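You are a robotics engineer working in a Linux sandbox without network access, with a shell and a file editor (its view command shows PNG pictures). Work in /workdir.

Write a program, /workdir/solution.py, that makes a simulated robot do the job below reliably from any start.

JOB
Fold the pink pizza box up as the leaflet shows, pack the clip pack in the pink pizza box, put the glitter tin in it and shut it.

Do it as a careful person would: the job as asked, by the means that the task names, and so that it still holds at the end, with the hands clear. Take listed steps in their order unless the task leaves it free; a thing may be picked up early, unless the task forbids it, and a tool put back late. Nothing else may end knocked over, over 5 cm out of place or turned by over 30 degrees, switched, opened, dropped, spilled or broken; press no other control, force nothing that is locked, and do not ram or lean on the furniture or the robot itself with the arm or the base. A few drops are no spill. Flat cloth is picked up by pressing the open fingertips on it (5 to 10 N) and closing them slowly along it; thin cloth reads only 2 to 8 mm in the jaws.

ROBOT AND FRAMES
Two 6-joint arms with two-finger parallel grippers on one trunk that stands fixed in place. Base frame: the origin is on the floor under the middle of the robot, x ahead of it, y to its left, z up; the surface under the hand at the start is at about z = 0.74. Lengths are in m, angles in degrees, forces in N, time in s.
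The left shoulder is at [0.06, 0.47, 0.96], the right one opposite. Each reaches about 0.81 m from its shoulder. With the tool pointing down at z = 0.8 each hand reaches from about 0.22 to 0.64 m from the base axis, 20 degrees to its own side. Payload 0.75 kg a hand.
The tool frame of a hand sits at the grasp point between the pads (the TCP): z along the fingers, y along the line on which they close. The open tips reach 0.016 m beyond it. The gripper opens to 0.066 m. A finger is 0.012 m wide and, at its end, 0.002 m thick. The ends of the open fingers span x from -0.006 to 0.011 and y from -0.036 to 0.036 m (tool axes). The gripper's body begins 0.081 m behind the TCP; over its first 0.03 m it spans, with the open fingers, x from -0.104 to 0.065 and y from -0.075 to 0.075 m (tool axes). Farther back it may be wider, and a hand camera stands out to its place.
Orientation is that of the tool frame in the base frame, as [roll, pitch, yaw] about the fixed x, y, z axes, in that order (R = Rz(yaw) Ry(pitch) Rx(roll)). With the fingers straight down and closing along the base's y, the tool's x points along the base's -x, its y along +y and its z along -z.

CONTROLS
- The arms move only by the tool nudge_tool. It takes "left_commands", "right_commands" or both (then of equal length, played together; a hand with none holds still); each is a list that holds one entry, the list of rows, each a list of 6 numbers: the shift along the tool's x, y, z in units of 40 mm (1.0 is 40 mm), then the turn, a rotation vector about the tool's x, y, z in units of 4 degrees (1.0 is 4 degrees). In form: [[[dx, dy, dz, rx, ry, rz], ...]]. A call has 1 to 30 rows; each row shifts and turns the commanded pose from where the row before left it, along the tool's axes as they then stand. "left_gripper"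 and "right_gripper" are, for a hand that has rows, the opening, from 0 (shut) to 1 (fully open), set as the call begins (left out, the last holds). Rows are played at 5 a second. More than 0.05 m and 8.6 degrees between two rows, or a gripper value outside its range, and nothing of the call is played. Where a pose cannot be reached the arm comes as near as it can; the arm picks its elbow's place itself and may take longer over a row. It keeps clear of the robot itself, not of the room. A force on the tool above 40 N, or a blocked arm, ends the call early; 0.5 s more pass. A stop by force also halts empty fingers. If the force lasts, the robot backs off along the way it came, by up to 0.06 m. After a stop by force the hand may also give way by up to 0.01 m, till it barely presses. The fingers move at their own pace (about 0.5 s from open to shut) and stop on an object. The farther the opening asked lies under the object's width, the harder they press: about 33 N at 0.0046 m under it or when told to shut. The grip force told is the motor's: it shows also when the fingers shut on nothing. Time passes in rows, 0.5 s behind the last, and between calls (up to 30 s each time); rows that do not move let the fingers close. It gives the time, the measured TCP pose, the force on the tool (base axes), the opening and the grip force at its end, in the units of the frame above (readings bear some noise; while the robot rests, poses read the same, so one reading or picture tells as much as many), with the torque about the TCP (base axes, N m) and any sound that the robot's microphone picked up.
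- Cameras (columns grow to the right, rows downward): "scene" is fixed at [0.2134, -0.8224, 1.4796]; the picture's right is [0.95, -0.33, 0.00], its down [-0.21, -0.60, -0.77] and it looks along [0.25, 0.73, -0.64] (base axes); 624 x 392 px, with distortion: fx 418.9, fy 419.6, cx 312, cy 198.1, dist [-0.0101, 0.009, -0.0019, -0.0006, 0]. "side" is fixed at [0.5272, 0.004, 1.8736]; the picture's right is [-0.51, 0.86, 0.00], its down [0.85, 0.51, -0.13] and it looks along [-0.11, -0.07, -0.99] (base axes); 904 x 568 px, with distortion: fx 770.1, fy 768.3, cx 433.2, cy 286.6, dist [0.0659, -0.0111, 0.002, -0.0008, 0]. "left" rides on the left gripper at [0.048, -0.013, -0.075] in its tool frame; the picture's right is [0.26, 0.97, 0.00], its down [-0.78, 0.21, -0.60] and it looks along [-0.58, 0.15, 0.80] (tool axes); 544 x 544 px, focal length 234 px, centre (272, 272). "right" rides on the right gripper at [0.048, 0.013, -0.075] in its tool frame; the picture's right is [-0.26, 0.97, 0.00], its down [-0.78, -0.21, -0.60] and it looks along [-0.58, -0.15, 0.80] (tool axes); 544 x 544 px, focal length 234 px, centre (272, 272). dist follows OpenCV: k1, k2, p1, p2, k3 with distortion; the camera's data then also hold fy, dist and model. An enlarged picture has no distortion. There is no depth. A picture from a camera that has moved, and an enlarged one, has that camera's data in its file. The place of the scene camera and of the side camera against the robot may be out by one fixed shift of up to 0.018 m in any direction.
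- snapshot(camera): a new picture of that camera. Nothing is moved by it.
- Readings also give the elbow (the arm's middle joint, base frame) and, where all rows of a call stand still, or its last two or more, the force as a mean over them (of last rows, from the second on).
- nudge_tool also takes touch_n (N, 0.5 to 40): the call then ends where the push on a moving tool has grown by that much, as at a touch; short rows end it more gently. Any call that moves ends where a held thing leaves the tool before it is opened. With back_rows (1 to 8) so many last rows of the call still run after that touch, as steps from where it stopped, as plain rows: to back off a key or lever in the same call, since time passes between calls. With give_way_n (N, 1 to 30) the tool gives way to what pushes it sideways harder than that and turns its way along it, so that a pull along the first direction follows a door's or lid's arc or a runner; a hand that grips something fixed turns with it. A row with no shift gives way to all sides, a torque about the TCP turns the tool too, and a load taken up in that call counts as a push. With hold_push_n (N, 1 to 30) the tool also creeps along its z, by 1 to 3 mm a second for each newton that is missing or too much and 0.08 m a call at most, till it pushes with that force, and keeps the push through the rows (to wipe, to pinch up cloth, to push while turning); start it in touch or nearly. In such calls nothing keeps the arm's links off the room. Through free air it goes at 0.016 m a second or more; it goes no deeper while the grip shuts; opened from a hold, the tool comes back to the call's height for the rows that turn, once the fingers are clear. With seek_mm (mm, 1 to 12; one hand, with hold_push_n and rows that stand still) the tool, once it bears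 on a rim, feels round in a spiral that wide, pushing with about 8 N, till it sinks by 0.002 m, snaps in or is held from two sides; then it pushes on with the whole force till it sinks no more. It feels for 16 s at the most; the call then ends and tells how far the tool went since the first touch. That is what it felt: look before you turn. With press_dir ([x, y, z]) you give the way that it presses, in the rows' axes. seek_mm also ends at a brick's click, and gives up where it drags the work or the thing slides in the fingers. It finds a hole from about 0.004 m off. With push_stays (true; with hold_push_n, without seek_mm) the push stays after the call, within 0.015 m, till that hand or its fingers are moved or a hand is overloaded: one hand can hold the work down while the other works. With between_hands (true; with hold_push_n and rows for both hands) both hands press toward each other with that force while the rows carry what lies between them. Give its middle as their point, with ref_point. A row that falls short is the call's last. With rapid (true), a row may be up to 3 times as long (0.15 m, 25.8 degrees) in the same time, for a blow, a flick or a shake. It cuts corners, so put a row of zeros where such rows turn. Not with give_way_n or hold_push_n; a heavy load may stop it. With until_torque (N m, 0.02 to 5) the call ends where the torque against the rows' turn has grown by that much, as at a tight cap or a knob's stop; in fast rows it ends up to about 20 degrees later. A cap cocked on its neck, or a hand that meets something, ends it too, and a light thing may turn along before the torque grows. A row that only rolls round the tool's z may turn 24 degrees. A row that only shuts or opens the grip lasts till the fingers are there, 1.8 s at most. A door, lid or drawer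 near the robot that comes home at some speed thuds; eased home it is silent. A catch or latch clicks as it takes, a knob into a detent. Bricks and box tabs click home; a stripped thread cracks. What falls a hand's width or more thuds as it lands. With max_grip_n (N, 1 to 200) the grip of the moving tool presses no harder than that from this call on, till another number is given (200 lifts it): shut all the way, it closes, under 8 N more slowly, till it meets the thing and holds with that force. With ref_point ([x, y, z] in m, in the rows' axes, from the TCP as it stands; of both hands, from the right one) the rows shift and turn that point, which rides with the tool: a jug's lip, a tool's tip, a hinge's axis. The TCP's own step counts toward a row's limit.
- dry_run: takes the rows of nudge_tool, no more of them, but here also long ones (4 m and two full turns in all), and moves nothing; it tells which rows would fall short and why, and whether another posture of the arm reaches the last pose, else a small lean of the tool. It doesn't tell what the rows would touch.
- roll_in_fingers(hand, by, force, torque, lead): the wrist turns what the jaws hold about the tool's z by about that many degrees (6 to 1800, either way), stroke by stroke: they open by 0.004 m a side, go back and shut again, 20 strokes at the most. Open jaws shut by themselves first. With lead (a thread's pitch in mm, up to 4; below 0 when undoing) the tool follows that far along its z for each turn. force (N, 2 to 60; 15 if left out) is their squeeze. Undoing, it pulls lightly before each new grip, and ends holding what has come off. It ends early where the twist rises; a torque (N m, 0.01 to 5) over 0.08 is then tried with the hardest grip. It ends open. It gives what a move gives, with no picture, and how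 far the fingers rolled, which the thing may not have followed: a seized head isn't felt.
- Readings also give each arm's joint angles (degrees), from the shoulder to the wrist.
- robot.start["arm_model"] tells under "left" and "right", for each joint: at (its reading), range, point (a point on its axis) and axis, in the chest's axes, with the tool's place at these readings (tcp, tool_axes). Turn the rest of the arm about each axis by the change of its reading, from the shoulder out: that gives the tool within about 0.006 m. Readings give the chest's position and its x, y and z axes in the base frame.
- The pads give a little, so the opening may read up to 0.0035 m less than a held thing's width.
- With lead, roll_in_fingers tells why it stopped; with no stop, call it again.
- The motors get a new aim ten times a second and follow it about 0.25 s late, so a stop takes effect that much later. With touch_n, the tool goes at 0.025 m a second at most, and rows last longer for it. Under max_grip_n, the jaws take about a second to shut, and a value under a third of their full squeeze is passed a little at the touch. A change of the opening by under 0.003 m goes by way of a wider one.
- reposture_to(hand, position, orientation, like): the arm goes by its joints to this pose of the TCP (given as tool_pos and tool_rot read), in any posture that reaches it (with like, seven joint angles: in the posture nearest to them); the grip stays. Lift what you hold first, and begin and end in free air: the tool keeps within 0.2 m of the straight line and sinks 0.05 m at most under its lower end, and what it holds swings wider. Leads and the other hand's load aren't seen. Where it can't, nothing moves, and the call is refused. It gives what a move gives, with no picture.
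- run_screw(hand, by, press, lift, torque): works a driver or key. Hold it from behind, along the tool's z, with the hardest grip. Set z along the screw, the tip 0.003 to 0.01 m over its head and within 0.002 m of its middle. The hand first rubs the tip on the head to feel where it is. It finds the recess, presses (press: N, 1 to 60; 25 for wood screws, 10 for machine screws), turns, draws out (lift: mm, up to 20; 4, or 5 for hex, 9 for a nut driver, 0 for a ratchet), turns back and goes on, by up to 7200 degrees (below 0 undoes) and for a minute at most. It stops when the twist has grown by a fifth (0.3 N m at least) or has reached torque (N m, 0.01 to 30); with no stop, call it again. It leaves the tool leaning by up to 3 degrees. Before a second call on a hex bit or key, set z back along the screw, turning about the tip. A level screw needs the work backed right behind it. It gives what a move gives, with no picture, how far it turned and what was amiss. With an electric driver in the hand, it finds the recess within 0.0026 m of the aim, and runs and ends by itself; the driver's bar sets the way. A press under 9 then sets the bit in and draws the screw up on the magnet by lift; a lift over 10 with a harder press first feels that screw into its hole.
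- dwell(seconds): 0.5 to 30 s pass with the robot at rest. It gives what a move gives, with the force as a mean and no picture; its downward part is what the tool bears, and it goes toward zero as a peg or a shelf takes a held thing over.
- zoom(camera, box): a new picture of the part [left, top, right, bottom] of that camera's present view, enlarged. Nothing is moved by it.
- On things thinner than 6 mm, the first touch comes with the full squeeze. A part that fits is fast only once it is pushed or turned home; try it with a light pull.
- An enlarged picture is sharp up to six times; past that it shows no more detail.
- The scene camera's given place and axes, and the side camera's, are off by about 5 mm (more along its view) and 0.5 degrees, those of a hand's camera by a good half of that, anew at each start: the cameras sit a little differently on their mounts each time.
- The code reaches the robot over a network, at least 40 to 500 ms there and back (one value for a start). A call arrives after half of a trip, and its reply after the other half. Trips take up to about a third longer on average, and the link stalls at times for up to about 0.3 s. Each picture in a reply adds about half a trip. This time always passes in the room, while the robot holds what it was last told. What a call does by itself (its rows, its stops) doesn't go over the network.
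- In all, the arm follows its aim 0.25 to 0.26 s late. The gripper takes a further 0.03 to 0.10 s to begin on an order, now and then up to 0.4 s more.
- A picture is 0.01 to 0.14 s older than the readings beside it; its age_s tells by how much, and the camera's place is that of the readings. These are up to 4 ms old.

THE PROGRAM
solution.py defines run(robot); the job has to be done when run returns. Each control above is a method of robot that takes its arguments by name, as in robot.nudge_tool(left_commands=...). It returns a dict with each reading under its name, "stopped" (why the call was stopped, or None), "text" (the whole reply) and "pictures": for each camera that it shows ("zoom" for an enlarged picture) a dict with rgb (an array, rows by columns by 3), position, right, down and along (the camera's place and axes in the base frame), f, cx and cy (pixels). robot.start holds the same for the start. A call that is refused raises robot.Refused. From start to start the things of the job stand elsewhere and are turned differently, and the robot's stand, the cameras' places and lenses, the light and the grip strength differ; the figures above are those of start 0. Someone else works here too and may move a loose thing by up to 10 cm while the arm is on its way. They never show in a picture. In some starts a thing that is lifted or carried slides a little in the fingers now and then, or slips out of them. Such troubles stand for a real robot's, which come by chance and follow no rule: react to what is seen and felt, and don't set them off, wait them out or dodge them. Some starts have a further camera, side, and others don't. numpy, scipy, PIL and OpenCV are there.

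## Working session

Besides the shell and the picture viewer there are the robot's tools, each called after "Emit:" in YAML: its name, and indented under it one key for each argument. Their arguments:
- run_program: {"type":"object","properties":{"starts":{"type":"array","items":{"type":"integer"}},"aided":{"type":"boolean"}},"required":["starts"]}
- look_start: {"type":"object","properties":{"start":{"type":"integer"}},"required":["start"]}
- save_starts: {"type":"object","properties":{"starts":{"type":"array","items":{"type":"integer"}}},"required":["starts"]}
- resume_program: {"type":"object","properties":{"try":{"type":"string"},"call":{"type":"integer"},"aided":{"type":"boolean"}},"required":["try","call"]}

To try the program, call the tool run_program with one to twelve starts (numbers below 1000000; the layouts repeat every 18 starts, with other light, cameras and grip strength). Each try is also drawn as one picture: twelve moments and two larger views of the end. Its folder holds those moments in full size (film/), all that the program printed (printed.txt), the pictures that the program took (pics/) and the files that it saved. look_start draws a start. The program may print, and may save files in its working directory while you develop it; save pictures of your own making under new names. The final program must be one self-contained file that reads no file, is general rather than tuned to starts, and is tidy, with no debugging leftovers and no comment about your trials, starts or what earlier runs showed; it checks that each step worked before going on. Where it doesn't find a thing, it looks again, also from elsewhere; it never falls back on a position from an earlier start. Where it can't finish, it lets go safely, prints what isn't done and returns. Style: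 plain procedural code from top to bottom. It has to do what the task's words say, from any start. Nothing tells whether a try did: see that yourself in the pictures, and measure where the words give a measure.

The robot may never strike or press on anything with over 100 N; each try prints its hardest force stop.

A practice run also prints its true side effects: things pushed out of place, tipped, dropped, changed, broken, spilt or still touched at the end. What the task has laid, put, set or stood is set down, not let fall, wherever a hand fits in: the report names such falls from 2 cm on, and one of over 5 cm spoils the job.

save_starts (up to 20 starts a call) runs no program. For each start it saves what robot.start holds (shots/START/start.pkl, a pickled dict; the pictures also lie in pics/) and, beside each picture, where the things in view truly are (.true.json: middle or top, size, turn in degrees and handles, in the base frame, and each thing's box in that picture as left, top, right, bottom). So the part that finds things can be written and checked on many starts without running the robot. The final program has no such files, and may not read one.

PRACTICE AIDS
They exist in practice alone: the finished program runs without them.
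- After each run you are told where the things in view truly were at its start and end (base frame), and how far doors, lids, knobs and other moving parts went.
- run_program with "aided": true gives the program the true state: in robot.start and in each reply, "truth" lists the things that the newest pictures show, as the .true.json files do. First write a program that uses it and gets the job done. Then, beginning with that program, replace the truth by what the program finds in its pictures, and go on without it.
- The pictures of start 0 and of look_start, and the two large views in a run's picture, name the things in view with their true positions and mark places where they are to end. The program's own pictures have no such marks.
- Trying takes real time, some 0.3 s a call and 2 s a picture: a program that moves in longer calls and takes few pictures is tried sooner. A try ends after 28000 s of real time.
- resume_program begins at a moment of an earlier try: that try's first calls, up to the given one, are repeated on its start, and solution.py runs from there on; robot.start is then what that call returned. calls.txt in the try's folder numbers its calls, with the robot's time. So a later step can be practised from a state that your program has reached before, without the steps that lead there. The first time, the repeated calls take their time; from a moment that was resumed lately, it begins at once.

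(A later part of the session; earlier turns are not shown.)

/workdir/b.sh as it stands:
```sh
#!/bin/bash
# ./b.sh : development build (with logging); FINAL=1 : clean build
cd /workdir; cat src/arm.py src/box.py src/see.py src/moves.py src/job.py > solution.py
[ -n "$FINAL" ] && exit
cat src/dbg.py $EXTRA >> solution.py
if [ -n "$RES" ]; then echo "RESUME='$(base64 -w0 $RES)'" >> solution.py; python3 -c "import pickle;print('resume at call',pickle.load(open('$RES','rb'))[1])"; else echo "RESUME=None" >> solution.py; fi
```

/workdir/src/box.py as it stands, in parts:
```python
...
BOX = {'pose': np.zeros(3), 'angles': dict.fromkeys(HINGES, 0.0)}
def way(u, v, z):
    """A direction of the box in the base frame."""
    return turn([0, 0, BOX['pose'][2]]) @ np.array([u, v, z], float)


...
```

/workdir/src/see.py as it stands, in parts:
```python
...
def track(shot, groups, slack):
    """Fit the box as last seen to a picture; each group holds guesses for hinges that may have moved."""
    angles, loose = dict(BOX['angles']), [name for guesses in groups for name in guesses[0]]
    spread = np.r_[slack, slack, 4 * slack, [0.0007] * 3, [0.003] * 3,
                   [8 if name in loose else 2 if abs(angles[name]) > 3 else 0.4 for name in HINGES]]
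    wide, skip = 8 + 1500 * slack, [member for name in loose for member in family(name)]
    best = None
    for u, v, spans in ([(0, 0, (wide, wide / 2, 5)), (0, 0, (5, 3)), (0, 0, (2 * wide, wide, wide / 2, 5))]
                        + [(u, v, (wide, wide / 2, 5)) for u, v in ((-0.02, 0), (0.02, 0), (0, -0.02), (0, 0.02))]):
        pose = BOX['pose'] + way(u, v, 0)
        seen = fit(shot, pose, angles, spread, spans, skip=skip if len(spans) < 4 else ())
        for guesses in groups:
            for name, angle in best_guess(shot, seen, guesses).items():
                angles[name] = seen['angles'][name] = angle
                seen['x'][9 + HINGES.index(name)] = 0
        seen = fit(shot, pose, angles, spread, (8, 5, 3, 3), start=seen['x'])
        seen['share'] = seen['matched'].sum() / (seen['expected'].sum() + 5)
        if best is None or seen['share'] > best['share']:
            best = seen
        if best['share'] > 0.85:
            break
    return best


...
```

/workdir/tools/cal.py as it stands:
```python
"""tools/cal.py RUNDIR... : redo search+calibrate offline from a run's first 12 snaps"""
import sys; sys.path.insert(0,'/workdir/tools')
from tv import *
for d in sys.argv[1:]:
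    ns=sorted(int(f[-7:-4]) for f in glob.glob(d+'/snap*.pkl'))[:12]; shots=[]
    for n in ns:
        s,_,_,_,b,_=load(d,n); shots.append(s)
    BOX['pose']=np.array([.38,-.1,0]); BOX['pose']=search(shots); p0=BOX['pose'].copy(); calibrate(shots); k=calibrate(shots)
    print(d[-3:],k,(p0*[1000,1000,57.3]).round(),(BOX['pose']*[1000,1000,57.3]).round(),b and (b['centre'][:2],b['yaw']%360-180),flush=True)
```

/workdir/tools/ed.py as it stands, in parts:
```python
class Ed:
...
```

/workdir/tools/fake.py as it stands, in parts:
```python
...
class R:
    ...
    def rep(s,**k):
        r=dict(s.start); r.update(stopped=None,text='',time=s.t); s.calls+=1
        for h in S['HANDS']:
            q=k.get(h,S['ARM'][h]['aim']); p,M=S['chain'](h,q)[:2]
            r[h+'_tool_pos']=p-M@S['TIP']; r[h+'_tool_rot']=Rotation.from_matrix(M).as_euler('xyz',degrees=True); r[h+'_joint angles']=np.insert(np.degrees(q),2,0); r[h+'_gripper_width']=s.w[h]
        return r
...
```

```bash
cd /workdir && sed -n 1,330p src/moves.py
```

```text
# Balls that cover the gripper's body, cameras and wrist: x, y, z from the fingertips and radius.
BULK = np.array([[0, 60, -102, 27], [0, -60, -102, 27], [0, 0, -90, 38], [42, 0, -100, 28], [-65, 0, -132, 33],
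                 [-103, 0, -132, 33], [-5, 0, -160, 48], [0, 0, -216, 48], [0, 0, -45, 36]]) / 1000
# Tilt and roll of the hand, for one view of the box after the other.
BOX_VIEWS = [(27, 0), (15, 70), (15, -70), (35, 110), (35, -110)]


def room(hand, pose):
    """The least gap between the hand's body and the other hand, the table or the robot's stand."""
    mine, theirs, radii = *(BULK[:, :3] @ R.T + p for p, R in (pose, aimed(other(hand)))), BULK[:, 3]
    between = np.linalg.norm(mine[:, None] - theirs, axis=2) - radii[:, None] - radii
    stand = np.maximum(mine[:, 0] - 0.168, mine[:, 2] - 0.9) - radii
    return min(between.min() - 0.015, stand.min(), (mine[:-1, 2] - radii[:-1]).min() - TABLE + 0.01)


def easiest(hand, choices, shared=None, least=-1.0):
    """Of several lists of poses, each with a cost, the one that suits the arm best."""
    best, chosen = least, None
    for poses, cost in sorted(choices, key=lambda choice: choice[1]):
        score = min(1, min(room(hand, pose) for pose in poses[:shared]) / 0.015) - cost
        if score > best:
            score = min(score, ease(hand, poses[::max(1, len(poses) // 4)] + poses[-1:]) - cost)
        if score > best:
            best, chosen = score, poses
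    if chosen is None:
        raise Setback('the %s hand cannot reach its work' % hand)
    return chosen


def lifted(pose, height):
    return np.array([pose[0][0], pose[0][1], max(pose[0][2], TABLE + height)]), pose[1]


def shifted(pose, shift):
    return pose[0] + shift, pose[1]


def is_over(hand, pose, distance, angle):
    p, R = aimed(hand)
    return np.linalg.norm((p - pose[0])[:2]) < distance and np.degrees(np.linalg.norm(turn_of(R.T @ pose[1]))) < angle


def from_shoulder(hand, point):
    return np.linalg.norm((point - ARM[hand]['points'][1])[:2])


def tip_down(R):
    """How far the lowest corner of the fingertips lies under their middle."""
    return 0.001 * abs(R[2, 2]) + 0.005 * abs(R[2, 0]) + 0.002 * abs(R[2, 1])


def rise(hand, height):
    """Take the load off the tips and lift them to this height over the table."""
    for _ in range(3):
        if aimed(hand)[0][2] < TABLE + height - 0.005:
            top = lifted(aimed(hand), height)
            poses = [shifted(top, -radial(hand, top[0]) * back) for back in (0, 0.01, 0.02, 0.04, 0.07)]
            top = next((pose for pose in poses if joints_for(hand, pose, ARM[hand]['aim'])[1] < 0.0005), poses[-1])
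            move(hand, [top], step=0.025, push=NO_PUSH)


def fly(hand, pose, height=0.11):
    """Bring the hand through free air to this height over a pose."""
    rise(hand, height)
    q = posture(hand, lifted(pose, height))
    if q is None:
        raise Setback('the %s hand cannot reach its work' % hand)
    jump(hand, q)


def open_jaws(hand):
    if ARM[hand]['width'] < OPEN - 0.006:
        move(hand, [aimed(hand)], grip=OPEN, max_grip_n=200)


def release(hand, height=0.11):
    """Set down what the hand holds, let go of it and lift the hand clear."""
    arm = ARM[hand]
    if arm['way down']:
        move(hand, arm['way down'], step=0.015)
    if arm['width'] > arm['grip'] + 0.001:
        pose = aimed(hand)
        move(hand, [pose], grip=0.03 if arm['holds'] == 'front' and WORLD['clicked'] else OPEN, max_grip_n=200, push=NO_PUSH)
        move(hand, [shifted(pose, -pose[1][:, 2] * 0.035)])
    arm.update({'holds': None, 'way down': []})
    rise(hand, height)


def park(hand):
    release(hand)
    point = np.array([0.33, SIDE[hand] * 0.3 - 0.1, TABLE + 0.18])
    fly(hand, (point, leaning(hand, point, 15)), max(0.11, box_height() + 0.07))


def look(hand, u, v, *groups, here=False):
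    """See how the box lies about this point of it: from where the hand is if asked, then from one view after the other."""
    before, shots, height = BOX['pose'], [], max(0.178, box_height() + 0.08)
    for view in [None] * here + BOX_VIEWS:
        if view:
            R = leaning(hand, at(u, v, 0), *view)
            pose = (at(u, v, 0) + R[:, 2] * height / R[2, 2], R)
            if ease(hand, [pose]) < -1 or room(hand, pose) < -0.01:
                continue
            if not is_over(hand, pose, 0.012, 5) or aimed(hand)[0][2] < pose[0][2] - 0.01:
                fly(hand, pose, height - 0.06)
        open_jaws(hand)
        shots.append(take_picture(hand))
        if update_box(shots[-1], groups, 0.005):
            break
    else:
        if shots:
            BOX['pose'] = search(shots)
        if not any(update_box(shot, groups, 0.01) for shot in shots):
            BOX['pose'] = before
            raise Setback('the box is not seen clearly')
    if np.linalg.norm((BOX['pose'] - before) * [1, 1, 0.2]) > 0.035 and ARM[other(hand)]['holds']:
        raise Setback('the box has moved')


def stand_on(hand, point, R, force):
    """Press the open fingertips on flat card or on the table."""
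    pose = (point + EZ * tip_down(R), R)
    fly(hand, pose)
    ARM[hand]['holds'] = 'floor'
    move(hand, [shifted(pose, EZ * 0.015), shifted(pose, EZ * 0.005), pose], step=0.03, grip=OPEN, max_grip_n=200)
    move(hand, [pose], push=[0, 0, -0.5 * force])
    move(hand, [pose], push=[0, 0, -np.clip(1.5 * force + 3 - ARM[hand]['force'][2], 0.2 * force, force + 4)])
    if true_pose(hand)[0][2] > pose[0][2] + 0.015:
        raise Setback('the %s hand came down on something else' % hand)


def pin(hand, v, lean):
    """Hold the blank still with the open fingertips, the hand leaning out of the other one's way."""
    choices = [([(at(u, v, 3), leaning(hand, at(u, v, 3), tilt, 0, skew))], abs(skew + SIDE[hand] * 25) / 200 + abs(tilt - lean) / 100 + u / 200)
               for u in (0, 25, 50) for tilt in (25, 35, 45) for skew in (0, 25, -25)]
    stand_on(hand, *easiest(hand, choices)[0], 22)


def wall_grasps(wall):
    """Ways of taking an upright wall between the fingers from above, each with a cost."""
    if wall == 'front':
        return [((at(u, 103.2, 30), tool_axes(way(tilt, 0, -1), way(side, 0, 0))), tilt + abs(u) / 200)
                for u in (0, -30) for tilt in (0, 0.15, 0.3, 0.45) for side in (1, -1)]
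    angle = np.radians(BOX['angles'][wall])
    point = at(SIGNS[wall] * (101.5 + max(0, 49 * np.cos(angle) - 12)), -35, min(32, 49 * np.sin(angle) - 14))
    return [((point, tool_axes(way(0, tilt, -1), way(0, -1, 0))), abs(tilt - 0.6)) for tilt in (0.7, 0.6, 0.45, 0.3)]


def check_hold(hand):
    thin, thick = {'near': (1, 5), 'far': (1, 5), 'front': (6, 13)}.get(ARM[hand]['holds'], (43, 57))
    if not thin < 1000 * ARM[hand]['width'] < thick:
        raise Setback('the %s hand has no hold on the %s' % (hand, ARM[hand]['holds']))


def hold_wall(hand, wall, press, *goals):
    """Hold the box by a wall, slide it to the first of these poses and press it on the table there."""
    if ARM[hand]['holds'] != wall:
        release(hand, 0.09)
        pose = easiest(hand, [([pose] + [carried(pose, goal) for goal in goals], cost) for pose, cost in wall_grasps(wall)])[0]
        fly(hand, pose, 0.09)
        move(hand, [shifted(pose, -pose[1][:, 2] * 0.035), pose], grip=0.05, max_grip_n=200)
        ARM[hand]['holds'] = wall
        move(hand, [pose], grip=0, max_grip_n=30, rest=2)
    check_hold(hand)
    if wall in SIGNS and BOX['angles'][wall] > 80:
        BOX['angles'][wall] = 88
    pose = carried(aimed(hand), goals[0])
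    if not is_over(hand, pose, 0.006, 2):
        move(hand, [pose], twist=4, push=NO_PUSH, rest=1)
        BOX['pose'] = np.array(goals[0], float)
        check_hold(hand)
    move(hand, [aimed(hand)], push=[0, 0, -press])


# Creasing a flat-lying flap: one fingertip stands on the card while the other one carries the flap's edge up and over.

TOP_ROLL = 40.0
# Extra roll, which lifts the outer fingertip, for one try at a flat flap after the other.
PINCH_ROLLS = [0, 1.3, 0, -1, 2.3]


def jaws(inner, out, R, roll, width):
    """Pose with the inner fingertip at a point and the tool rolled about it, so that the outer fingertip lifts."""
    spin = about(cross(out, EZ), roll)
    return inner + spin @ out * width / 2, spin @ R


def stroke_plan(length, rest, inset, goal):
    """Flap angle, roll and opening, degree by degree, while the outer finger carries a flap's edge round its hinge."""
    steps, depth = [], length * np.sin(np.radians(rest))
    for angle in np.arange(rest, goal + 1):
        x, z = inset + length * np.cos(np.radians(angle)), length * np.sin(np.radians(angle))
        roll = np.degrees(np.arctan2(z, x) - np.arcsin(min(1, depth / np.hypot(x, z))))
        roll = min(TOP_ROLL, max(roll, TOP_ROLL * (angle - rest) / max(100 - rest, 35), steps[-1][1] if steps else 0))
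        width = x * np.cos(np.radians(roll)) + z * np.sin(np.radians(roll))
        if width < 0.002:
            break
        if angle - roll > 90:
            width = inset * np.sin(np.radians(angle)) / np.sin(np.radians(angle - roll))
        steps.append((angle, roll, width))
        if roll == TOP_ROLL and angle < 84:
            break
    return np.array(steps)


def stroke_tool(hand, inner, out, steps):
    """The tool's orientation, as upright as the arm's reach allows, for a stroke."""
    along, choices = cross(EZ, out), []
    some = [(0, 0, 0), (0, -2, steps[0, 2])] + list(steps[::8]) + [steps[-1]]
    for tilt in (0, 0.08, -0.08, 0.15, -0.15, 0.3, -0.3, 0.45, -0.45):
        for side in (1, -1):
            R = tool_axes(along * tilt - EZ, along * side)
            choices.append(([jaws(inner, out, R, roll, width) for _, roll, width in some],
                            abs(tilt) * (3 if steps[0, 0] < 5 else 1) + 0.2 * (R[:, 0] @ aimed(hand)[1][:, 0] < 0)))
    return easiest(hand, choices, least=0.3 if steps[0, 0] > 50 else -1)[0][1]


def bear(hand, inner, out, R, width, force):
    """Stand the inner fingertip on the card; gives the push to ask for so that it presses with this force."""
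    move(hand, [jaws(inner + EZ * height, out, R, -2, width) for height in (0.052, 0.012)], step=0.022, twist=7.5,
         grip=width, max_grip_n=200)
    move(hand, [jaws(inner + EZ * height, out, R, -2, width) for height in (0.005, 0.001, 0, 0)], push=np.outer([0, 0, -8, -15], EZ))
    if true_pose(hand)[0][2] > inner[2] + 0.015:
        raise Setback('the %s hand came down on the flap' % hand)
    return float(np.clip(18 + force - ARM[hand]['force'][2], 8, force + 5))


def first_stroke(hand, hinge, out, R, length, force):
    """Pinch a flap that lies flat on the table by its edge, and lift it."""
    inner, width = hinge - out * 0.012 + EZ * (0.003 + tip_down(R)), 0.012 + length
    press = bear(hand, inner, out, R, min(OPEN, width + 0.009), force)
    slid = (true_pose(hand)[0] - aimed(hand)[0]) @ out
    inner, width = inner + out * 0.002, width - 0.002
    follow(hand, [jaws(inner, out, R, roll, width) for roll in (-2, -2, -4.2, -4.2, -2.4, -2.4)],
           [-EZ * press - out * pull for pull in (0, 0, 0, 4, 8, 10)], grip=width - slid - 0.005, max_grip_n=8)
    follow(hand, [jaws(inner, out, R, roll, width - 0.002) for roll in np.linspace(0, 33, 7)[1:]],
           [-EZ * press - out * 10], grip=length - 0.003, max_grip_n=10)
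    ease_off(hand, inner, out, R)


def stroke(hand, inner, out, R, steps, force):
    """Bend a flap that already stands off the table farther, by rolling the hand and closing the jaws."""
    press = bear(hand, inner, out, R, min(OPEN, steps[0, 2] + 0.009), force)
    if move(hand, [jaws(inner, out, R, -2, steps[0, 2])], grip=steps[0, 2] - (0.016 if steps[0, 0] < 12 else 0.008),
            push=[0, 0, -press], max_grip_n=12, rest=2):
        shift, done = max(ARM[hand]['width'] - steps[0, 2] - 0.002, -0.005), 0
        rolled = int(np.argmax(steps[:, 1] > steps[-1, 1] - 0.1))
        for end in np.linspace(rolled, len(steps) - 1, 1 + int(np.ceil((len(steps) - rolled - 4) / 28))).astype(int):
            rows = np.linspace(done, end, 3 if done else 7).astype(int)[1:]
            poses, width = [jaws(inner, out, R, steps[k, 1], steps[k, 2] + shift) for k in rows], steps[end, 2] + shift
            if not move(hand, poses, twist=8.4, grip=min(ARM[hand]['grip'], width - 0.006), max_grip_n=15):
                break
            if ARM[hand]['width'] > width + 0.005:
                break
            done = end
    ease_off(hand, inner, out, R)


def ease_off(hand, inner, out, R):
    """Take the load off the rolled fingers, open them and lift them clear."""
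    roll, width = np.degrees(np.arcsin(true_pose(hand)[1][:, 2] @ out)), ARM[hand]['width']
    count = 1 + int((OPEN - width) / np.interp(from_shoulder(hand, inner), [0.3, 0.45], [0.02, OPEN]))
    inner = inner + EZ * 0.002
    move(hand, [jaws(inner, out, R, roll, width)], push=[0, 0, -8], max_grip_n=6)
    for part in np.arange(1, count + 1) / count:
        opening = width + (OPEN - width) * part
        move(hand, [jaws(inner, out, R, roll * (1 - 0.4 * part), opening)], step=0.04, twist=8.4, grip=opening)
    for _ in range(2):
        if move(hand, [jaws(inner + EZ * 0.006, out, R, roll * 0.4, OPEN), jaws(inner + EZ * 0.048, out, R, 0, OPEN)],
                step=0.03, twist=8.4, push=NO_PUSH, grip=OPEN, max_grip_n=200):
            break
    rise(hand, 0.13)


def crease(hand, name, spot, goal, bend):
    """Bend a flap, stroke by stroke, until it stays at the goal angle. False if it stands, but is out of reach."""
    point, axis, outline = PANELS[name][1:]
    outward = np.array([-axis[1], axis[0]])
    length, place = max((np.array(outline) - point) @ outward) / 1000, np.array(point) + spot * np.abs(axis)
    force = 25 if 'wing' in name else np.interp(from_shoulder(hand, at(*place, 0)), [0.25, 0.45], [24, 29])
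    rolls = cycle(PINCH_ROLLS[name == 'far wing':])
    for count in range(18):
        rest, out, overloads = max(0, BOX['angles'][name]), way(*outward, 0), WORLD['overloads']
        if rest > goal:
            return True
        flat = rest < (5 if count % 3 else 9)
        inset = 0.009 if flat else min(0.058 - length * np.cos(np.radians(rest)), length + (0.002 if name in SIGNS else -0.004))
        steps = stroke_plan(length, 0, inset, 38) if flat else stroke_plan(length, rest, inset, min(176, bend))
        try:
            R = stroke_tool(hand, at(*place, 3) - out * inset, out, steps)
        except Setback:
            if rest < 50:
                raise
            return False
        if not count or not is_over(hand, (at(*place, 0), R), 0.06, 25):
            fly(hand, (at(*place, 0), R), 0.13)
        if count and flat:
            first_stroke(hand, at(*place, 0), out, about(cross(out, EZ), next(rolls)) @ R, length, force)
        elif count:
            stroke(hand, at(*place, 3) - out * inset + EZ * tip_down(R), out, R, steps, force - 4 * (rest > 12))
            bend += 4 * (rest > 55)
        force = max(21, force - 2 * (WORLD['overloads'] > overloads))
        loose = [swing(name, 0, 108)] + [swing(ear, -60, 0) for ear in family(name)[1:] if rest > 25]
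        look(hand, *place, *(loose if count or not flat else []), here=True)
    raise Setback('the %s does not stay up' % name)


def against(point, normal, R, depth):
    """Pose at which the shut fingers touch a point from behind the normal, this far up from their tips."""
    n = unit(R.T @ normal * [1, 1, 0])
    reach = abs(n[1]) * (0.002 + 0.41 * depth) + abs(n[0]) * (0.005 + (0.2 if n[0] > 0 else 0.38) * depth)
    return point + R @ (EZ * depth - n * reach), R


def fold_ear(hand, side, end, bend):
    """Sweep an ear round its hinge with the shut fingertips."""
    ear, point = '%s %s ear' % (side, end), np.array([SIGNS[side] * 149, 138 if end == 'front' else -138, 0])
    angles = np.r_[BOX['angles'][ear] - 22, np.linspace(BOX['angles'][ear], bend, 11)]
    edge = [on(ear, point, {ear: angle}) for angle in angles]
    normals = [unit(on(ear, point + EZ, {ear: angle}) - place) for angle, place in zip(angles, edge)]
    choices = []
    for tilt in (0, 8, 16, 24, 32, 40):
        for skew in (0, 35, -35):
            for roll in (0, 60, -60, 120, -120):
                R = leaning(hand, edge[5], tilt, roll, skew)
                choices.append(([against(place, normal, R, 0.022) for place, normal in zip(edge, normals)], tilt / 60))
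    poses = easiest(hand, choices)
    fly(hand, poses[0], 0.08)
```

```bash
cd /workdir && sed -n 331,600p src/moves.py; cat src/dbg.py
```

```text
    move(hand, poses[:1], step=0.025, grip=0, max_grip_n=200)
    if true_pose(hand)[0][2] > poses[0][0][2] + 0.012:
        raise Setback('the %s hand came down on the %s' % (hand, ear))
    follow(hand, poses[1:], [normal * angle / 80 for angle, normal in zip(angles, normals)][1:], rest=1)
    move(hand, [poses[-3], lifted(poses[-5], 0.09)], step=0.025, push=NO_PUSH)


# The front wall, and the inner wall that rolls down over the ears.

# The leading fingertip's v and z, the tool's roll, the opening and the downward force, as the inner wall is rolled down.
ROLL_PATH = [(100, 91, -38.5, 50, 1), (87, 84, -38.5, 50, 2.4), (81, 76, -40, 50, 3.4), (78, 68, -32.5, 50, 3.4),
             (88, 61, -38, 28, 6), (88, 44, -35, 28, 10), (74.5, 39, -9.4, 40, 3.4), (77, 27, 3, 34, 3.4), (80, 18, -1, 29, 2)]
LOCKED = {'front': 89.5, 'top': 81, 'inner': 98}
FRONT_GUESSES = [LOCKED] + [{'front': front, 'top': top, 'inner': inner} for front in range(0, 71, 7)
                            for top, inner in ((1, 1), (10, 5), (22, 10), (42, 10), (42, 35), (43, 62)) if front > 25 or top < 20]


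def wall_point(distance, front, bend):
    """Point on the outside of the inner wall, and its inward normal, with the front wall and the roll at these angles."""
    angles = {'front': front, 'top': bend / 2, 'inner': bend / 2}
    point = on('inner', (0, 162.4 + distance, 0), angles)
    return point, unit(on('inner', (0, 162.4 + distance, 1), angles) - point)


def swung(pose, pivot, axis, angle):
    return pivot + about(axis, angle) @ (pose[0] - pivot), about(axis, angle) @ pose[1]


def raise_front(hand):
    """While the other hand lifts the blank by its far wall, get under the front wall; then bend it up."""
    points, choices, helper = [wall_point(33, front, 13) for front in (13, 24, 36, 48, 60, 72, 82)], [], other(hand)
    for skew in (0, 15, -15, 30):
        out = about(EZ, skew) @ way(0, -1, 0)
        places = [at(40, 228, 17), at(40, 200, 15)] + [point - normal * 0.004 + way(0.04, 0, 0) for point, normal in points]
        choices.append(([(place, tool_axes(out - EZ * 1.1, -out)) for place in places], abs(skew) / 100))
    poses, held = easiest(hand, choices), aimed(helper)
    fly(hand, poses[0], 0.06)
    ARM[helper]['way down'] = [held]
    move(helper, [shifted(swung(held, at(-101.5, 0, 0), way(0, -1, 0), 10), EZ * 0.012)], step=0.012, twist=3, push=NO_PUSH)
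    check_hold(helper)
    move(hand, poses[:2], step=0.015, grip=0, max_grip_n=200, rest=1)
    move(helper, [held], step=0.012, twist=3)
    ARM[helper]['way down'] = []
    move(helper, [held], push=[0, 0, -12])
    follow(hand, poses[2:], [normal * 1.5 for _, normal in points], rest=1)
    move(hand, [poses[-3], poses[-4], shifted(poses[-4], way(0, 0.03, 0.03))], step=0.025, push=NO_PUSH)


def roll_front(hand):
    """One fingertip brings the inner wall over the ears and down while the other one stays before the front wall."""
    front, bend = BOX['angles']['front'], BOX['angles']['top'] + BOX['angles']['inner']
    if bend < 60:
        stages = [(wall_point(40, angle, max(bend, least))[0], -38.5, 0.05) for angle, least in np.linspace((front, 0), (66, 24), 3)]
        path = ROLL_PATH
    else:
        stages = [(on('front', (0, 146, 0), {'front': angle}) + way(0, -0.046, 0.042), -42, 0.062) for angle in np.linspace(front, 86, 5)]
        path = ROLL_PATH[4:]
    stages += [(at(0, v, z), roll, width / 1000) for v, z, roll, width, _ in path]
    choices = []
    for side in (1, -1):
        for tilt in (0, 0.15, 0.3, 0.45):
            R = tool_axes(way(tilt, 0, -1), way(side, 0, 0))
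            poses = [jaws(lead, way(0, 1, 0), R, roll, width) for lead, roll, width in stages]
            choices.append(([shifted(poses[0], way(0, 0.022, 0))] + poses + [(at(0, 102, 12), R)], tilt))
    poses = easiest(hand, choices)
    fly(hand, shifted(poses[0], way(0, 0.015, 0)), 0.12)
    move(hand, poses[:1], grip=stages[0][2], max_grip_n=200)
    follow(hand, poses[1:6], [way(0, -0.4 * k, -0.15 * k * k * (bend < 60)) for k in range(5)], rest=1)
    for pose, (_, _, _, width, force) in zip(poses[6:-1], ROLL_PATH[-len(poses[6:-1]):]):
        move(hand, [pose], step=0.008, twist=5, grip=width / 1000, push=way(0, -1.2, -force))
        if true_pose(hand)[0][2] > pose[0][2] + 0.016:
            raise Setback('the inner wall does not go down')
    seat_tabs(hand, poses[-1][1])


def seat_tabs(hand, R):
    """Squeeze the foot of the rolled wall, rocking the fingers so that the tabs ride over the floor and drop in."""
    def pose(roll, width):
        return jaws(at(0, 108, 12), way(0, -1, 0), R, roll, width)

    ARM[hand]['holds'] = 'front'
    move(hand, [pose(-3, 0.022)], grip=0, max_grip_n=200, push=NO_PUSH, rest=2)
    for roll in (7, -5, 10, -6, 12, -8, 14, -9, 14, -10):
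        move(hand, [pose(roll, ARM[hand]['width'])], twist=4, rest=1)
        if roll < 0 and (ARM[hand]['width'] < 0.0096 or WORLD['clicked']):
            break
    move(hand, [pose(-5, ARM[hand]['width'])], max_grip_n=8, push=[0, 0, -8], rest=1)
    check_hold(hand)
    BOX['angles'].update(LOCKED, **{side + ' front ear': 90 for side in SIGNS})


def press_tabs(hand):
    """While the other hand holds the rolled wall flat and leans aside, press on its top until the tabs click home."""
    def on_top(v, R):
        return at(85, v, 54) + R @ (np.clip(R[2] * 5, -1, 1) * [0.005, 0.002, 0]), R

    helper, choices = other(hand), []
    release(hand)
    held = aimed(helper)
    move(helper, easiest(helper, [([swung(held, held[0], way(0, 1, 0), -lean)], -lean / 60) for lean in (29, 15, 0)]), twist=4)
    for tilt in (45, 50, 55):
        for bearing in (20, 30, 40, 55):
            for roll in (0, 30, -30):
                out = about(EZ, bearing) @ way(0, 1, 0)
                pose = on_top(102, tool_axes(out * np.tan(np.radians(tilt)) - EZ, -out) @ about(EZ, roll))
                choices.append(([pose, shifted(pose, way(0, -0.02, 0.03))], tilt / 100 + abs(roll) / 200))
    R = easiest(hand, choices)[0][1]
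    fly(hand, on_top(50, R))
    look(hand, 0, 0, here=True)
    fly(hand, on_top(70, R), 0.09)
    for v, force in ((101.5, 20), (99.5, 22), (103.5, 26), (101.5, 26)):
        top = on_top(v, R)
        move(hand, [shifted(top, EZ * 0.012), top], grip=0, max_grip_n=200)
        move(hand, [top, top, top], push=[0, 0, -force], rest=1)
        move(hand, [top, shifted(top, EZ * 0.015)], push=NO_PUSH)
        if WORLD['clicked']:
            break
    move(hand, [lifted(on_top(30, R), 0.11)])


# The back wall and the lid.

# Distance from the lid's hinge, angle of the back wall and of the lid, tilt of the tool, forward and downward force.
LID_PATH = [(120, 60, 28, 50, 1, 0), (60, 64, 24, 50, 2, 0), (24, 68, 20, 50, 2, 0), (24, 80, 22, 50, 2, 0),
            (24, 91, 27, 48, 3, 1), (25, 92, 42, 44, 3, 4), (30, 91, 54, 40, 3, 4), (50, 90, 62, 36, 3, 3),
            (80, 90, 67, 32, 2, 2), (115, 90, 71, 30, 1, 1.5), (150, 90, 74, 30, 1, 1), (150, 90, 84, 30, 0, 2),
            (160, 90, 90, 30, 0, 10)]
OPEN_LID_GUESSES = [{'back': back, 'lid': lid} for back in range(0, 61, 5) for lid in (-10, -2, 6, 14) if back + lid > -3]
LID_GUESSES = ([{'lid': lid, 'back': 89} for lid in (90, 86, 82, 78, 74, 70, 64, 58, 50)]
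               + [{'lid': lid, 'back': back} for back in range(20, 81, 10) for lid in range(0, 61, 10)])


def lid_point(distance, back, lid):
    """Point on the outside of the lid, and its inward normal, with the back wall and the lid at these angles."""
    angles = {'back': back, 'lid': lid}
    point = on('lid', (0, -155.8 - distance, 0), angles)
    return point, unit(on('lid', (0, -155.8 - distance, 1), angles) - point)


def lid_poses(hand, back, lid, path):
    """Poses of the shut fingertips: two that lead behind the lid, those that bring it to the path, and the path's."""
    if back + lid < 60:
        states = [(185, *angles, 50) for angles in np.linspace((back, lid), (55, 30), 5)[1:]]
        under = lid_point(203, back, lid)[0] + way(0, 0.012, -0.022)
        entry = [under - way(0, 0.045, 0), under]
    else:
        states, (point, normal) = [], lid_point(120, back, lid)
        entry = [point - normal * 0.05, point - normal * 0.01]
    states += path
    places, choices = entry + [point - normal * 0.004 for point, normal in (lid_point(*state[:3]) for state in states)], []
    for skew in (0, -20, -40):
        out = about(EZ, skew) @ way(0, 1, 0)
        choices.append(([(place, tool_axes(out * np.tan(np.radians(state[3])) - EZ, out))
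                         for place, state in zip(places, states[:1] * 2 + states)], -skew / 100))
    return easiest(hand, choices, max(2, len(places) - 7))


def raise_back(hand):
    """While the other hand tips the box by its front wall, get under the lid; then push the back wall upright."""
    poses, helper = lid_poses(hand, 13, 7, LID_PATH[:5]), other(hand)
    start, held = shifted(poses[0], way(0, -0.03, 0)), aimed(helper)
    fly(hand, start, 0.12)
    ARM[helper]['way down'] = [held]
    move(helper, [swung(held, at(0, 108, 0), way(-1, 0, 0), 27)], twist=3.5, push=NO_PUSH, rest=2)
    check_hold(helper)
    move(hand, [start, shifted(poses[1], way(0, 0.02, 0))], grip=0, max_grip_n=200)
    move(helper, [held], twist=3.5)
    ARM[helper]['way down'] = []
    move(helper, [held], push=[0, 0, -8])
    move(hand, poses[2:10], step=0.03)
    move(hand, poses[10:], step=0.008, push=way(0, 3, -1), rest=1)
    move(hand, poses[-2:4:-1] + [shifted(poses[5], way(0, -0.13, 0))], step=0.025, push=NO_PUSH)
    rise(hand, 0.25)


def backstop(hand):
    """Stand the open fingertips on the table before the front wall, so that the box cannot slide forward."""
    choices = [([(at(0, 115, 0), tool_axes(way(lean, -np.tan(np.radians(tilt)), -1), way(0, 1, 0)))], abs(tilt - 38) / 50 + abs(lean))
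               for tilt in (30, 38, 46) for lean in (0, -0.1, 0.1)]
    stand_on(hand, *easiest(hand, choices)[0], 10)


def shut_lid(hand):
    """Push the lid over from behind, near its hinge first, while the other hand guides the flap in; then press it down."""
    back, lid, helper = BOX['angles']['back'], BOX['angles']['lid'], other(hand)
    path = [state for state in LID_PATH[:-3] if state[1] + state[2] > back + lid] + LID_PATH[-3:]
    poses, pushed = lid_poses(hand, back, lid, path), path[-9:]
    fly(hand, poses[0], max(0.25, box_height() + 0.05))
    move(hand, poses[:-len(pushed)], step=0.03, grip=0, max_grip_n=200)
    for pose, state in zip(poses[-len(pushed):-2], pushed):
        arrived = move(hand, [pose], step=0.012, push=way(0, state[4], -state[5]))
        if not arrived or np.linalg.norm(true_pose(hand)[0] - pose[0]) > 0.022:
            move(hand, [poses[-len(pushed)], poses[0]], push=NO_PUSH)
            raise Setback('the lid sticks on its way')
    R = aimed(helper)[1]
    move(helper, [(at(0, 118, 30), R), (at(0, 138, 50), R)], step=0.025, push=NO_PUSH)
    move(helper, [(at(0, 138, 69), R)], grip=0)
    move(helper, [(at(0, 91, 69), R)], step=0.012)
    move(hand, [poses[-2]], step=0.008, push=[0, 0, -path[-2][5]], rest=1)
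    move(helper, [(at(0, 140, 80), R)])
    move(hand, [poses[-1]], step=0.008, push=[0, 0, -path[-1][5]], rest=2)
    move(hand, [lifted(poses[-1], 0.075)], step=0.008, push=[0, 0, 0])


# The goods.

# Where the fingertips stand (x, y) and the bearing of the camera's side, for one view of the table after the other.
TABLE_VIEWS = [(0.44, 0.4, 90), (0.33, 0.2, 130), (0.52, 0.26, 110), (0.3, 0.48, 120), (0.36, 0.04, 110), (0.45, 0.55, 90)]


def locate(hand, name):
    """The middle and the heading of a thing, wherever it lies on this hand's side of the table."""
    for x, y, bearing in TABLE_VIEWS:
        side, point = about(EZ, bearing) @ EX, np.array([x, y, TABLE + 0.26])
        fly(hand, (point, tool_axes(-side * 0.15 - EZ, side)))
        open_jaws(hand)
        found = find_good(take_picture(hand), name, point - side * 0.08, 0.33)
        if found:
            return found
    raise Setback('the %s is not found' % name)


def carry_poses(hand, centre, headings, spots):
    """Where the hand takes a thing, lifts it, has it over the box and sets it down."""
    choices = []
    for tilt in (0, 0.15, 0.3, 0.45, 0.6):
        for heading in headings:
            for u, v, turned in spots:
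                along, ahead = about(EZ, heading) @ EX, about(EZ, turned) @ way(1, 0, 0)
                for side in (1, -1):
                    take = (centre + EZ * 0.011, tool_axes(along * tilt - EZ, along * side))
                    put = (at(u, v, 8), tool_axes(ahead * tilt - EZ, ahead * side))
                    choices.append(([take, lifted(take, 0.078), lifted(put, 0.078), put], tilt))
    return easiest(hand, choices)


def stow(hand, name, headings, spots):
    """Carry a thing into the box and set it down at one of these spots; gives where it then lies (u, v in mm)."""
    before, (centre, heading) = np.zeros(3), locate(hand, name)
    for _ in range(6):
        take, over, above, put = carry_poses(hand, centre, headings(heading), spots)
        if not is_over(hand, take, 0.015, 10) or aimed(hand)[0][2] > TABLE + 0.12:
            fly(hand, take)
        if np.linalg.norm(centre - before) < 0.012:
            break
        before, (centre, heading) = centre, find_good(take_picture(hand), name, centre, 0.13) or locate(hand, name)
    else:
        raise Setback('the %s does not stay in one place' % name)
    move(hand, [lifted(take, 0.05), take], step=0.015, rest=1)
    if true_pose(hand)[0][2] > take[0][2] + 0.006:
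        raise Setback('the fingers did not get down beside the %s' % name)
    ARM[hand]['holds'] = name
    move(hand, [take], grip=0, max_grip_n=25, rest=3)
    check_hold(hand)
    for pose, way_down in ((over, [take]), (above, [over, take]), (put, [above, over, take])):
        arrived = move(hand, [pose], step=0.015 if pose is put else 0.025, twist=8, rest=1)
        ARM[hand]['way down'] = way_down if ARM[hand]['width'] > 0.04 else []
        check_hold(hand)
        if not arrived or true_pose(hand)[0][2] > pose[0][2] + 0.017:
            raise Setback('the %s met something on its way' % name)
    ARM[hand]['way down'] = []
    release(hand)
    shot = take_picture(hand)
    centre, heading = find_good(shot, name, put[0], 0.13) or find_good(shot, name, put[0], 0.02, 0.35) or locate(hand, name)
    corners = np.array([(a, b, 0) for a in (1, -1) for b in (1, -1)]) * np.r_[GOODS[name][0], 0] @ about(EZ, heading).T
    corners = (corners + 1000 * (centre - at(0, 0, 0))) @ turn([0, 0, BOX['pose'][2]])
    if np.abs(corners[:, :2]).max() > 90:
        raise Setback('the %s does not lie well inside the box' % name)
    return corners[:, :2].mean(0)


# ---- development wrapper (not part of the final program)
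import pickle, time, base64, sys, builtins, traceback, copy
np.set_printoptions(precision=1,suppress=True,linewidth=200)
SHORT={'right side':'near','left side':'far','right front ear':'near front ear','left front ear':'far front ear','right back ear':'near back ear','left back ear':'far back ear','front wall':'front','wall top':'top','inner wall':'inner','back wall':'back','lid':'lid','right lid wing':'near wing','left lid wing':'far wing','lid flap':'flap'}
DBG={'said':{},'reply':{},'true':{}}
def ab(k): return k if ' ' not in k else ''.join(w[0] for w in k.split())
def true_angles(truth): return {SHORT[t['name'][15:]]:t['now'] for t in truth if 'now' in t and t['name'][15:] in SHORT}
def true_box(truth):
    b=[t for t in truth if t['name']=='pink pizza box']
    return (b[0]['centre'],b[0]['yaw'],b[0]['tilt']) if b else None
def local(p):
    b=BOX['pose']; return turn([0,0,-b[2]])@(p-[b[0],b[1],TABLE])*1000
_LOGF=open('log.txt','w')
def log(*a): builtins.print(*a,file=_LOGF,flush=True)
def print(*a):
    log('!!',*a); builtins.print(*a)
    if sys.exc_info()[0]: log('!!   '+' > '.join(f.name for f in traceback.extract_tb(sys.exc_info()[2]) if f.name[0]!='_'))
def caller(skip=('move','follow','play','_p','caller','say','_j','_u','_f','_e','<genexpr>')):
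    f=sys._getframe()
    while f.f_code.co_name in skip: f=f.f_back
    return f.f_code.co_name
def say(tag,h):
    r=DBG['reply']; I=lambda v:','.join('%.0f'%x for x in v); truth=r.get('truth',[])
    s='%s n%d t%.0f %s %s e%s F%s w%.1f '%(tag,WORLD['robot'].n,r['time'],h[0],I(local(true_pose(h)[0])),I(local(true_pose(h)[0])-local(aimed(h)[0])),I(turn([0,0,-BOX['pose'][2]])@ARM[h]['force']),1000*ARM[h]['width'])
    ta=true_angles(truth); old=DBG['said']
    s+=' '.join('%s=%.0f'%(ab(k),v) for k,v in sorted(ta.items()) if abs(v-old.get(k,0))>1)
    old.update({k:v for k,v in ta.items() if abs(v-old.get(k,0))>1}); b=true_box(truth)
    if b: s+=' B%d,%d,%.0f'%(*(np.array(b[0][:2])*1000),b[1]%360-180)+(' z%d tilt%d'%(b[0][2]*1000-741,b[2]) if b[2] or b[0][2]>.743 else '')
    if ARM[h]['holds'] in GOODS or tag in('stow',): s+=''.join(' %s%s'%(t['name'][0],I(np.r_[local(np.array(t['centre'])),t.get('tilt',0)])) for t in truth if t['name'] in GOODS)
    log(s)
class Counted:
    def __init__(s,r,n): s.r=r; s.n=n; s.start=r.start; s.Refused=r.Refused; s.is_fake=type(r).__name__=='R'
    def __getattr__(s,k):
        def _c(**kw):
            if DBG['reply'].get('time',0)>1450: raise SystemExit('dev time limit')
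            s.n+=1; r=getattr(s.r,k)(**kw)
            if k=='snapshot':
                DBG['truth']=r.get('truth',[])
                if not s.is_fake: pickle.dump((kw,{c:{a:b for a,b in p.items() if a!='rgb'} for c,p in r['pictures'].items()},r.get('truth'),ARM,BOX),open('snap%03d.pkl'%s.n,'wb'))
            else:
                DBG['reply']=r; odd=[l[:110] for l in r['text'].split('\n') if 'out of reach' in l or 'heard' in l]
                if r['stopped'] or odd: log('CUT' if r['stopped'] else 'NOTE','n%d'%s.n,(r['stopped'] or '')[11:85],*odd)
            return r
        return _c
_play,_jump,_update,_track,_set_up,_find,_easiest,_cal=play,jump,update_box,track,set_up,find_good,easiest,calibrate
def _p(hand,*a,**k):
    ok=_play(hand,*a,**k); say(caller(),hand); return ok
def _t(*a):
    DBG['seen']=_track(*a); return DBG['seen']
def _u(shot,groups,slack):
    t=time.process_time(); old=dict(BOX['angles']); ok=_update(shot,groups,slack); s=DBG['seen']; ta=true_angles(DBG['truth']); b=true_box(DBG['truth']); sd=dict(zip(HINGES,np.sqrt(np.diag(s['covariance']))[9:]))
    loose=[n for g in groups for n in g[0]]
    if not WORLD['robot'].is_fake: pickle.dump((groups,slack),open('look%03d.pkl'%WORLD['robot'].n,'wb'))
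    log('SEEN' if ok else 'UNSEEN','n%d'%WORLD['robot'].n,shot['hand'][0],'%d/%d'%(s['matched'].sum(),s['expected'].sum()),'P%d,%d,%.0f'%(*(s['pose'][:2]*1000),np.degrees(s['pose'][2])),'d%.0f,%.0f'%tuple((s['pose'][:2]-b[0][:2])*1000) if b else '',
        ' '.join('%s=%.0f%s%s'%(ab(n),s['angles'][n],'(%.0f)'%ta[n] if n in ta else '','~%.0f'%sd[n] if sd[n]>2.5 else '') for n in HINGES if n in loose or abs(s['angles'][n]-ta.get(n,old[n]))>4),'%.1fs'%(time.process_time()-t))
    return ok
def _f(shot,name,*a):
    r=_find(shot,name,*a); t=[x for x in DBG['truth'] if x['name']==name]
    log('GOOD n%d'%WORLD['robot'].n,name,r and (r[0][:2]*1000,round(r[1])),t and (np.array(t[0]['centre'])*1000,t[0]['yaw']+90,t[0].get('tilt'))); return r
def _e(hand,choices,shared=None,least=-1.0):
    c=_easiest(hand,choices,shared,least); r=1000*min(room(hand,p) for p in c[:shared]); e=ease(hand,c)
    if r<8 or e<.5: log('TIGHT',hand,caller(),[x[0] is c for x in choices].index(True),'room %.0f ease %.2f'%(r,e))
    return c
def _k(shots):
    t=time.process_time(); n=_cal(shots); b=true_box(WORLD['robot'].start.get('truth',[])); log('CAL',n,BOX['pose']*[1000,1000,57.3],b and (np.array(b[0])*1000,b[1]%360-180),'%.0fs'%(time.process_time()-t)); return n
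play,update_box,track,find_good,easiest,calibrate=_p,_u,_t,_f,_e,_k
def _wrap(f):
    def _s(attempt):
        f(attempt); pickle.dump((f.__name__,WORLD['robot'].n,ARM,BOX,{k:v for k,v in WORLD.items() if k!='robot'}),open('cp_%s.pkl'%f.__name__,'wb')); log('CP',f.__name__,WORLD['robot'].n,'t%.0f'%DBG['reply'].get('time',0))
    _s.name=f.__name__; return _s
STEPS[:]=[(_wrap(f),w) for f,w in STEPS]
def set_up(robot):
    DBG['reply']=robot.start
    if RESUME:
        name,n,a,b,w=pickle.loads(base64.b64decode(RESUME)); ARM.update(a); BOX.update(b); WORLD.update(w); del STEPS[:[f.name for f,_ in STEPS].index(name)+1]
        WORLD['robot']=Counted(robot,n)
    else: _set_up(robot); WORLD['robot']=Counted(robot,0)
```

```bash
cd /workdir && python3 - <<'E'
import sys; sys.path.insert(0,'tools')
from ed import Ed
e=Ed('src/see.py')
e.rep("""    for u, v, spans in ([(0, 0, (wide, wide / 2, 5)), (0, 0, (5, 3)), (0, 0, (2 * wide, wide, wide / 2, 5))]
                        + [(u, v, (wide, wide / 2, 5)) for u, v in ((-0.02, 0), (0.02, 0), (0, -0.02), (0, 0.02))]):
        pose = BOX['pose'] + way(u, v, 0)
""","""    usual = (wide, wide / 2, 5)
    for slide, spans in ((0, usual), (0, (5, 3)), (0, (2 * wide, *usual)), (-0.02, usual), (0.02, usual)):
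        pose = BOX['pose'] + way(slide, 0, 0)
""")
e.rep("""        if best is None or seen['share'] > best['share']:
""","""        if best is None or seen['share'] > best['share'] + 0.06 * bool(slide):
""")
E
sed -n '/^def track/,/^def update_box/p' src/see.py; cat tools/ed.py; cat tools/low.py; ./b.sh && time python3 tools/fake.py 107 | tail -15
```

```text
def track(shot, groups, slack):
    """Fit the box as last seen to a picture; each group holds guesses for hinges that may have moved."""
    angles, loose = dict(BOX['angles']), [name for guesses in groups for name in guesses[0]]
    spread = np.r_[slack, slack, 4 * slack, [0.0007] * 3, [0.003] * 3,
                   [8 if name in loose else 2 if abs(angles[name]) > 3 else 0.4 for name in HINGES]]
    wide, skip = 8 + 1500 * slack, [member for name in loose for member in family(name)]
    best = None
    usual = (wide, wide / 2, 5)
    for slide, spans in ((0, usual), (0, (5, 3)), (0, (2 * wide, *usual)), (-0.02, usual), (0.02, usual)):
        pose = BOX['pose'] + way(slide, 0, 0)
        seen = fit(shot, pose, angles, spread, spans, skip=skip if len(spans) < 4 else ())
        for guesses in groups:
            for name, angle in best_guess(shot, seen, guesses).items():
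                angles[name] = seen['angles'][name] = angle
                seen['x'][9 + HINGES.index(name)] = 0
        seen = fit(shot, pose, angles, spread, (8, 5, 3, 3), start=seen['x'])
        seen['share'] = seen['matched'].sum() / (seen['expected'].sum() + 5)
        if best is None or seen['share'] > best['share'] + 0.06 * bool(slide):
            best = seen
        if best['share'] > 0.85:
            break
    return best


def update_box(shot, groups, slack):
class Ed:
    def __init__(s,f): s.f='/workdir/'+f; s.s=open(s.f).read()
    def rep(s,a,b):
        assert a in s.s,a
        s.s=s.s.replace(a,b); return s.save()
    def sub(s,name,text):
        a=s.s.index('def '+name+'('); import re; m=re.search(r'\n\n\n(?=\S)',s.s[a:]); b=a+m.end() if m else len(s.s)
        s.s=s.s[:a]+(text.strip('\n')+'\n\n\n' if text.strip() else '')+s.s[b:]; return s.save()
    def save(s): open(s.f,'w').write(s.s); return s
"""redo all looks whose share was under .85 with the present src"""
import sys,re; sys.path.insert(0,'/workdir/tools')
from tv import *
for d in sorted(sum([glob.glob('runs/'+g) for g in sys.argv[1:]],[])):
    for l in open(d+'/log.txt'):
        m=re.match(r'(UN)?SEEN n(\d+) \w (\d+)/(\d+) \S+ (d\S+)?',l)
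        if m and int(m[3])/(int(m[4])+5)<.85 and os.path.exists('%s/look%03d.pkl'%(d,int(m[2]))):
            shot,groups,slack,ta,b,_=load(d,int(m[2])); s=track(shot,groups,slack)
            if s['matched'].sum()!=int(m[3]) or s['expected'].sum()!=int(m[4]): print('OLD',d[5:],l.strip()[:130]); report('   NEW',shot,s,groups,ta,b); sys.stdout.flush()
The box is folded, packed and shut.
fake ok t=592 calls=422
 TIGHT right press_tabs 28 room 7 ease 1.00

real	0m39.728s
user	0m39.693s
sys	0m0.187s
```

```bash
cd /workdir && time python3 tools/cal.py runs/041_start200 | tail
```

```text
200 6 [368. -86.  -3.] [366. -98.  -3.] ([0.368, -0.097], -3.0)
real	0m17.372s
user	0m17.657s
sys	0m0.138s
```

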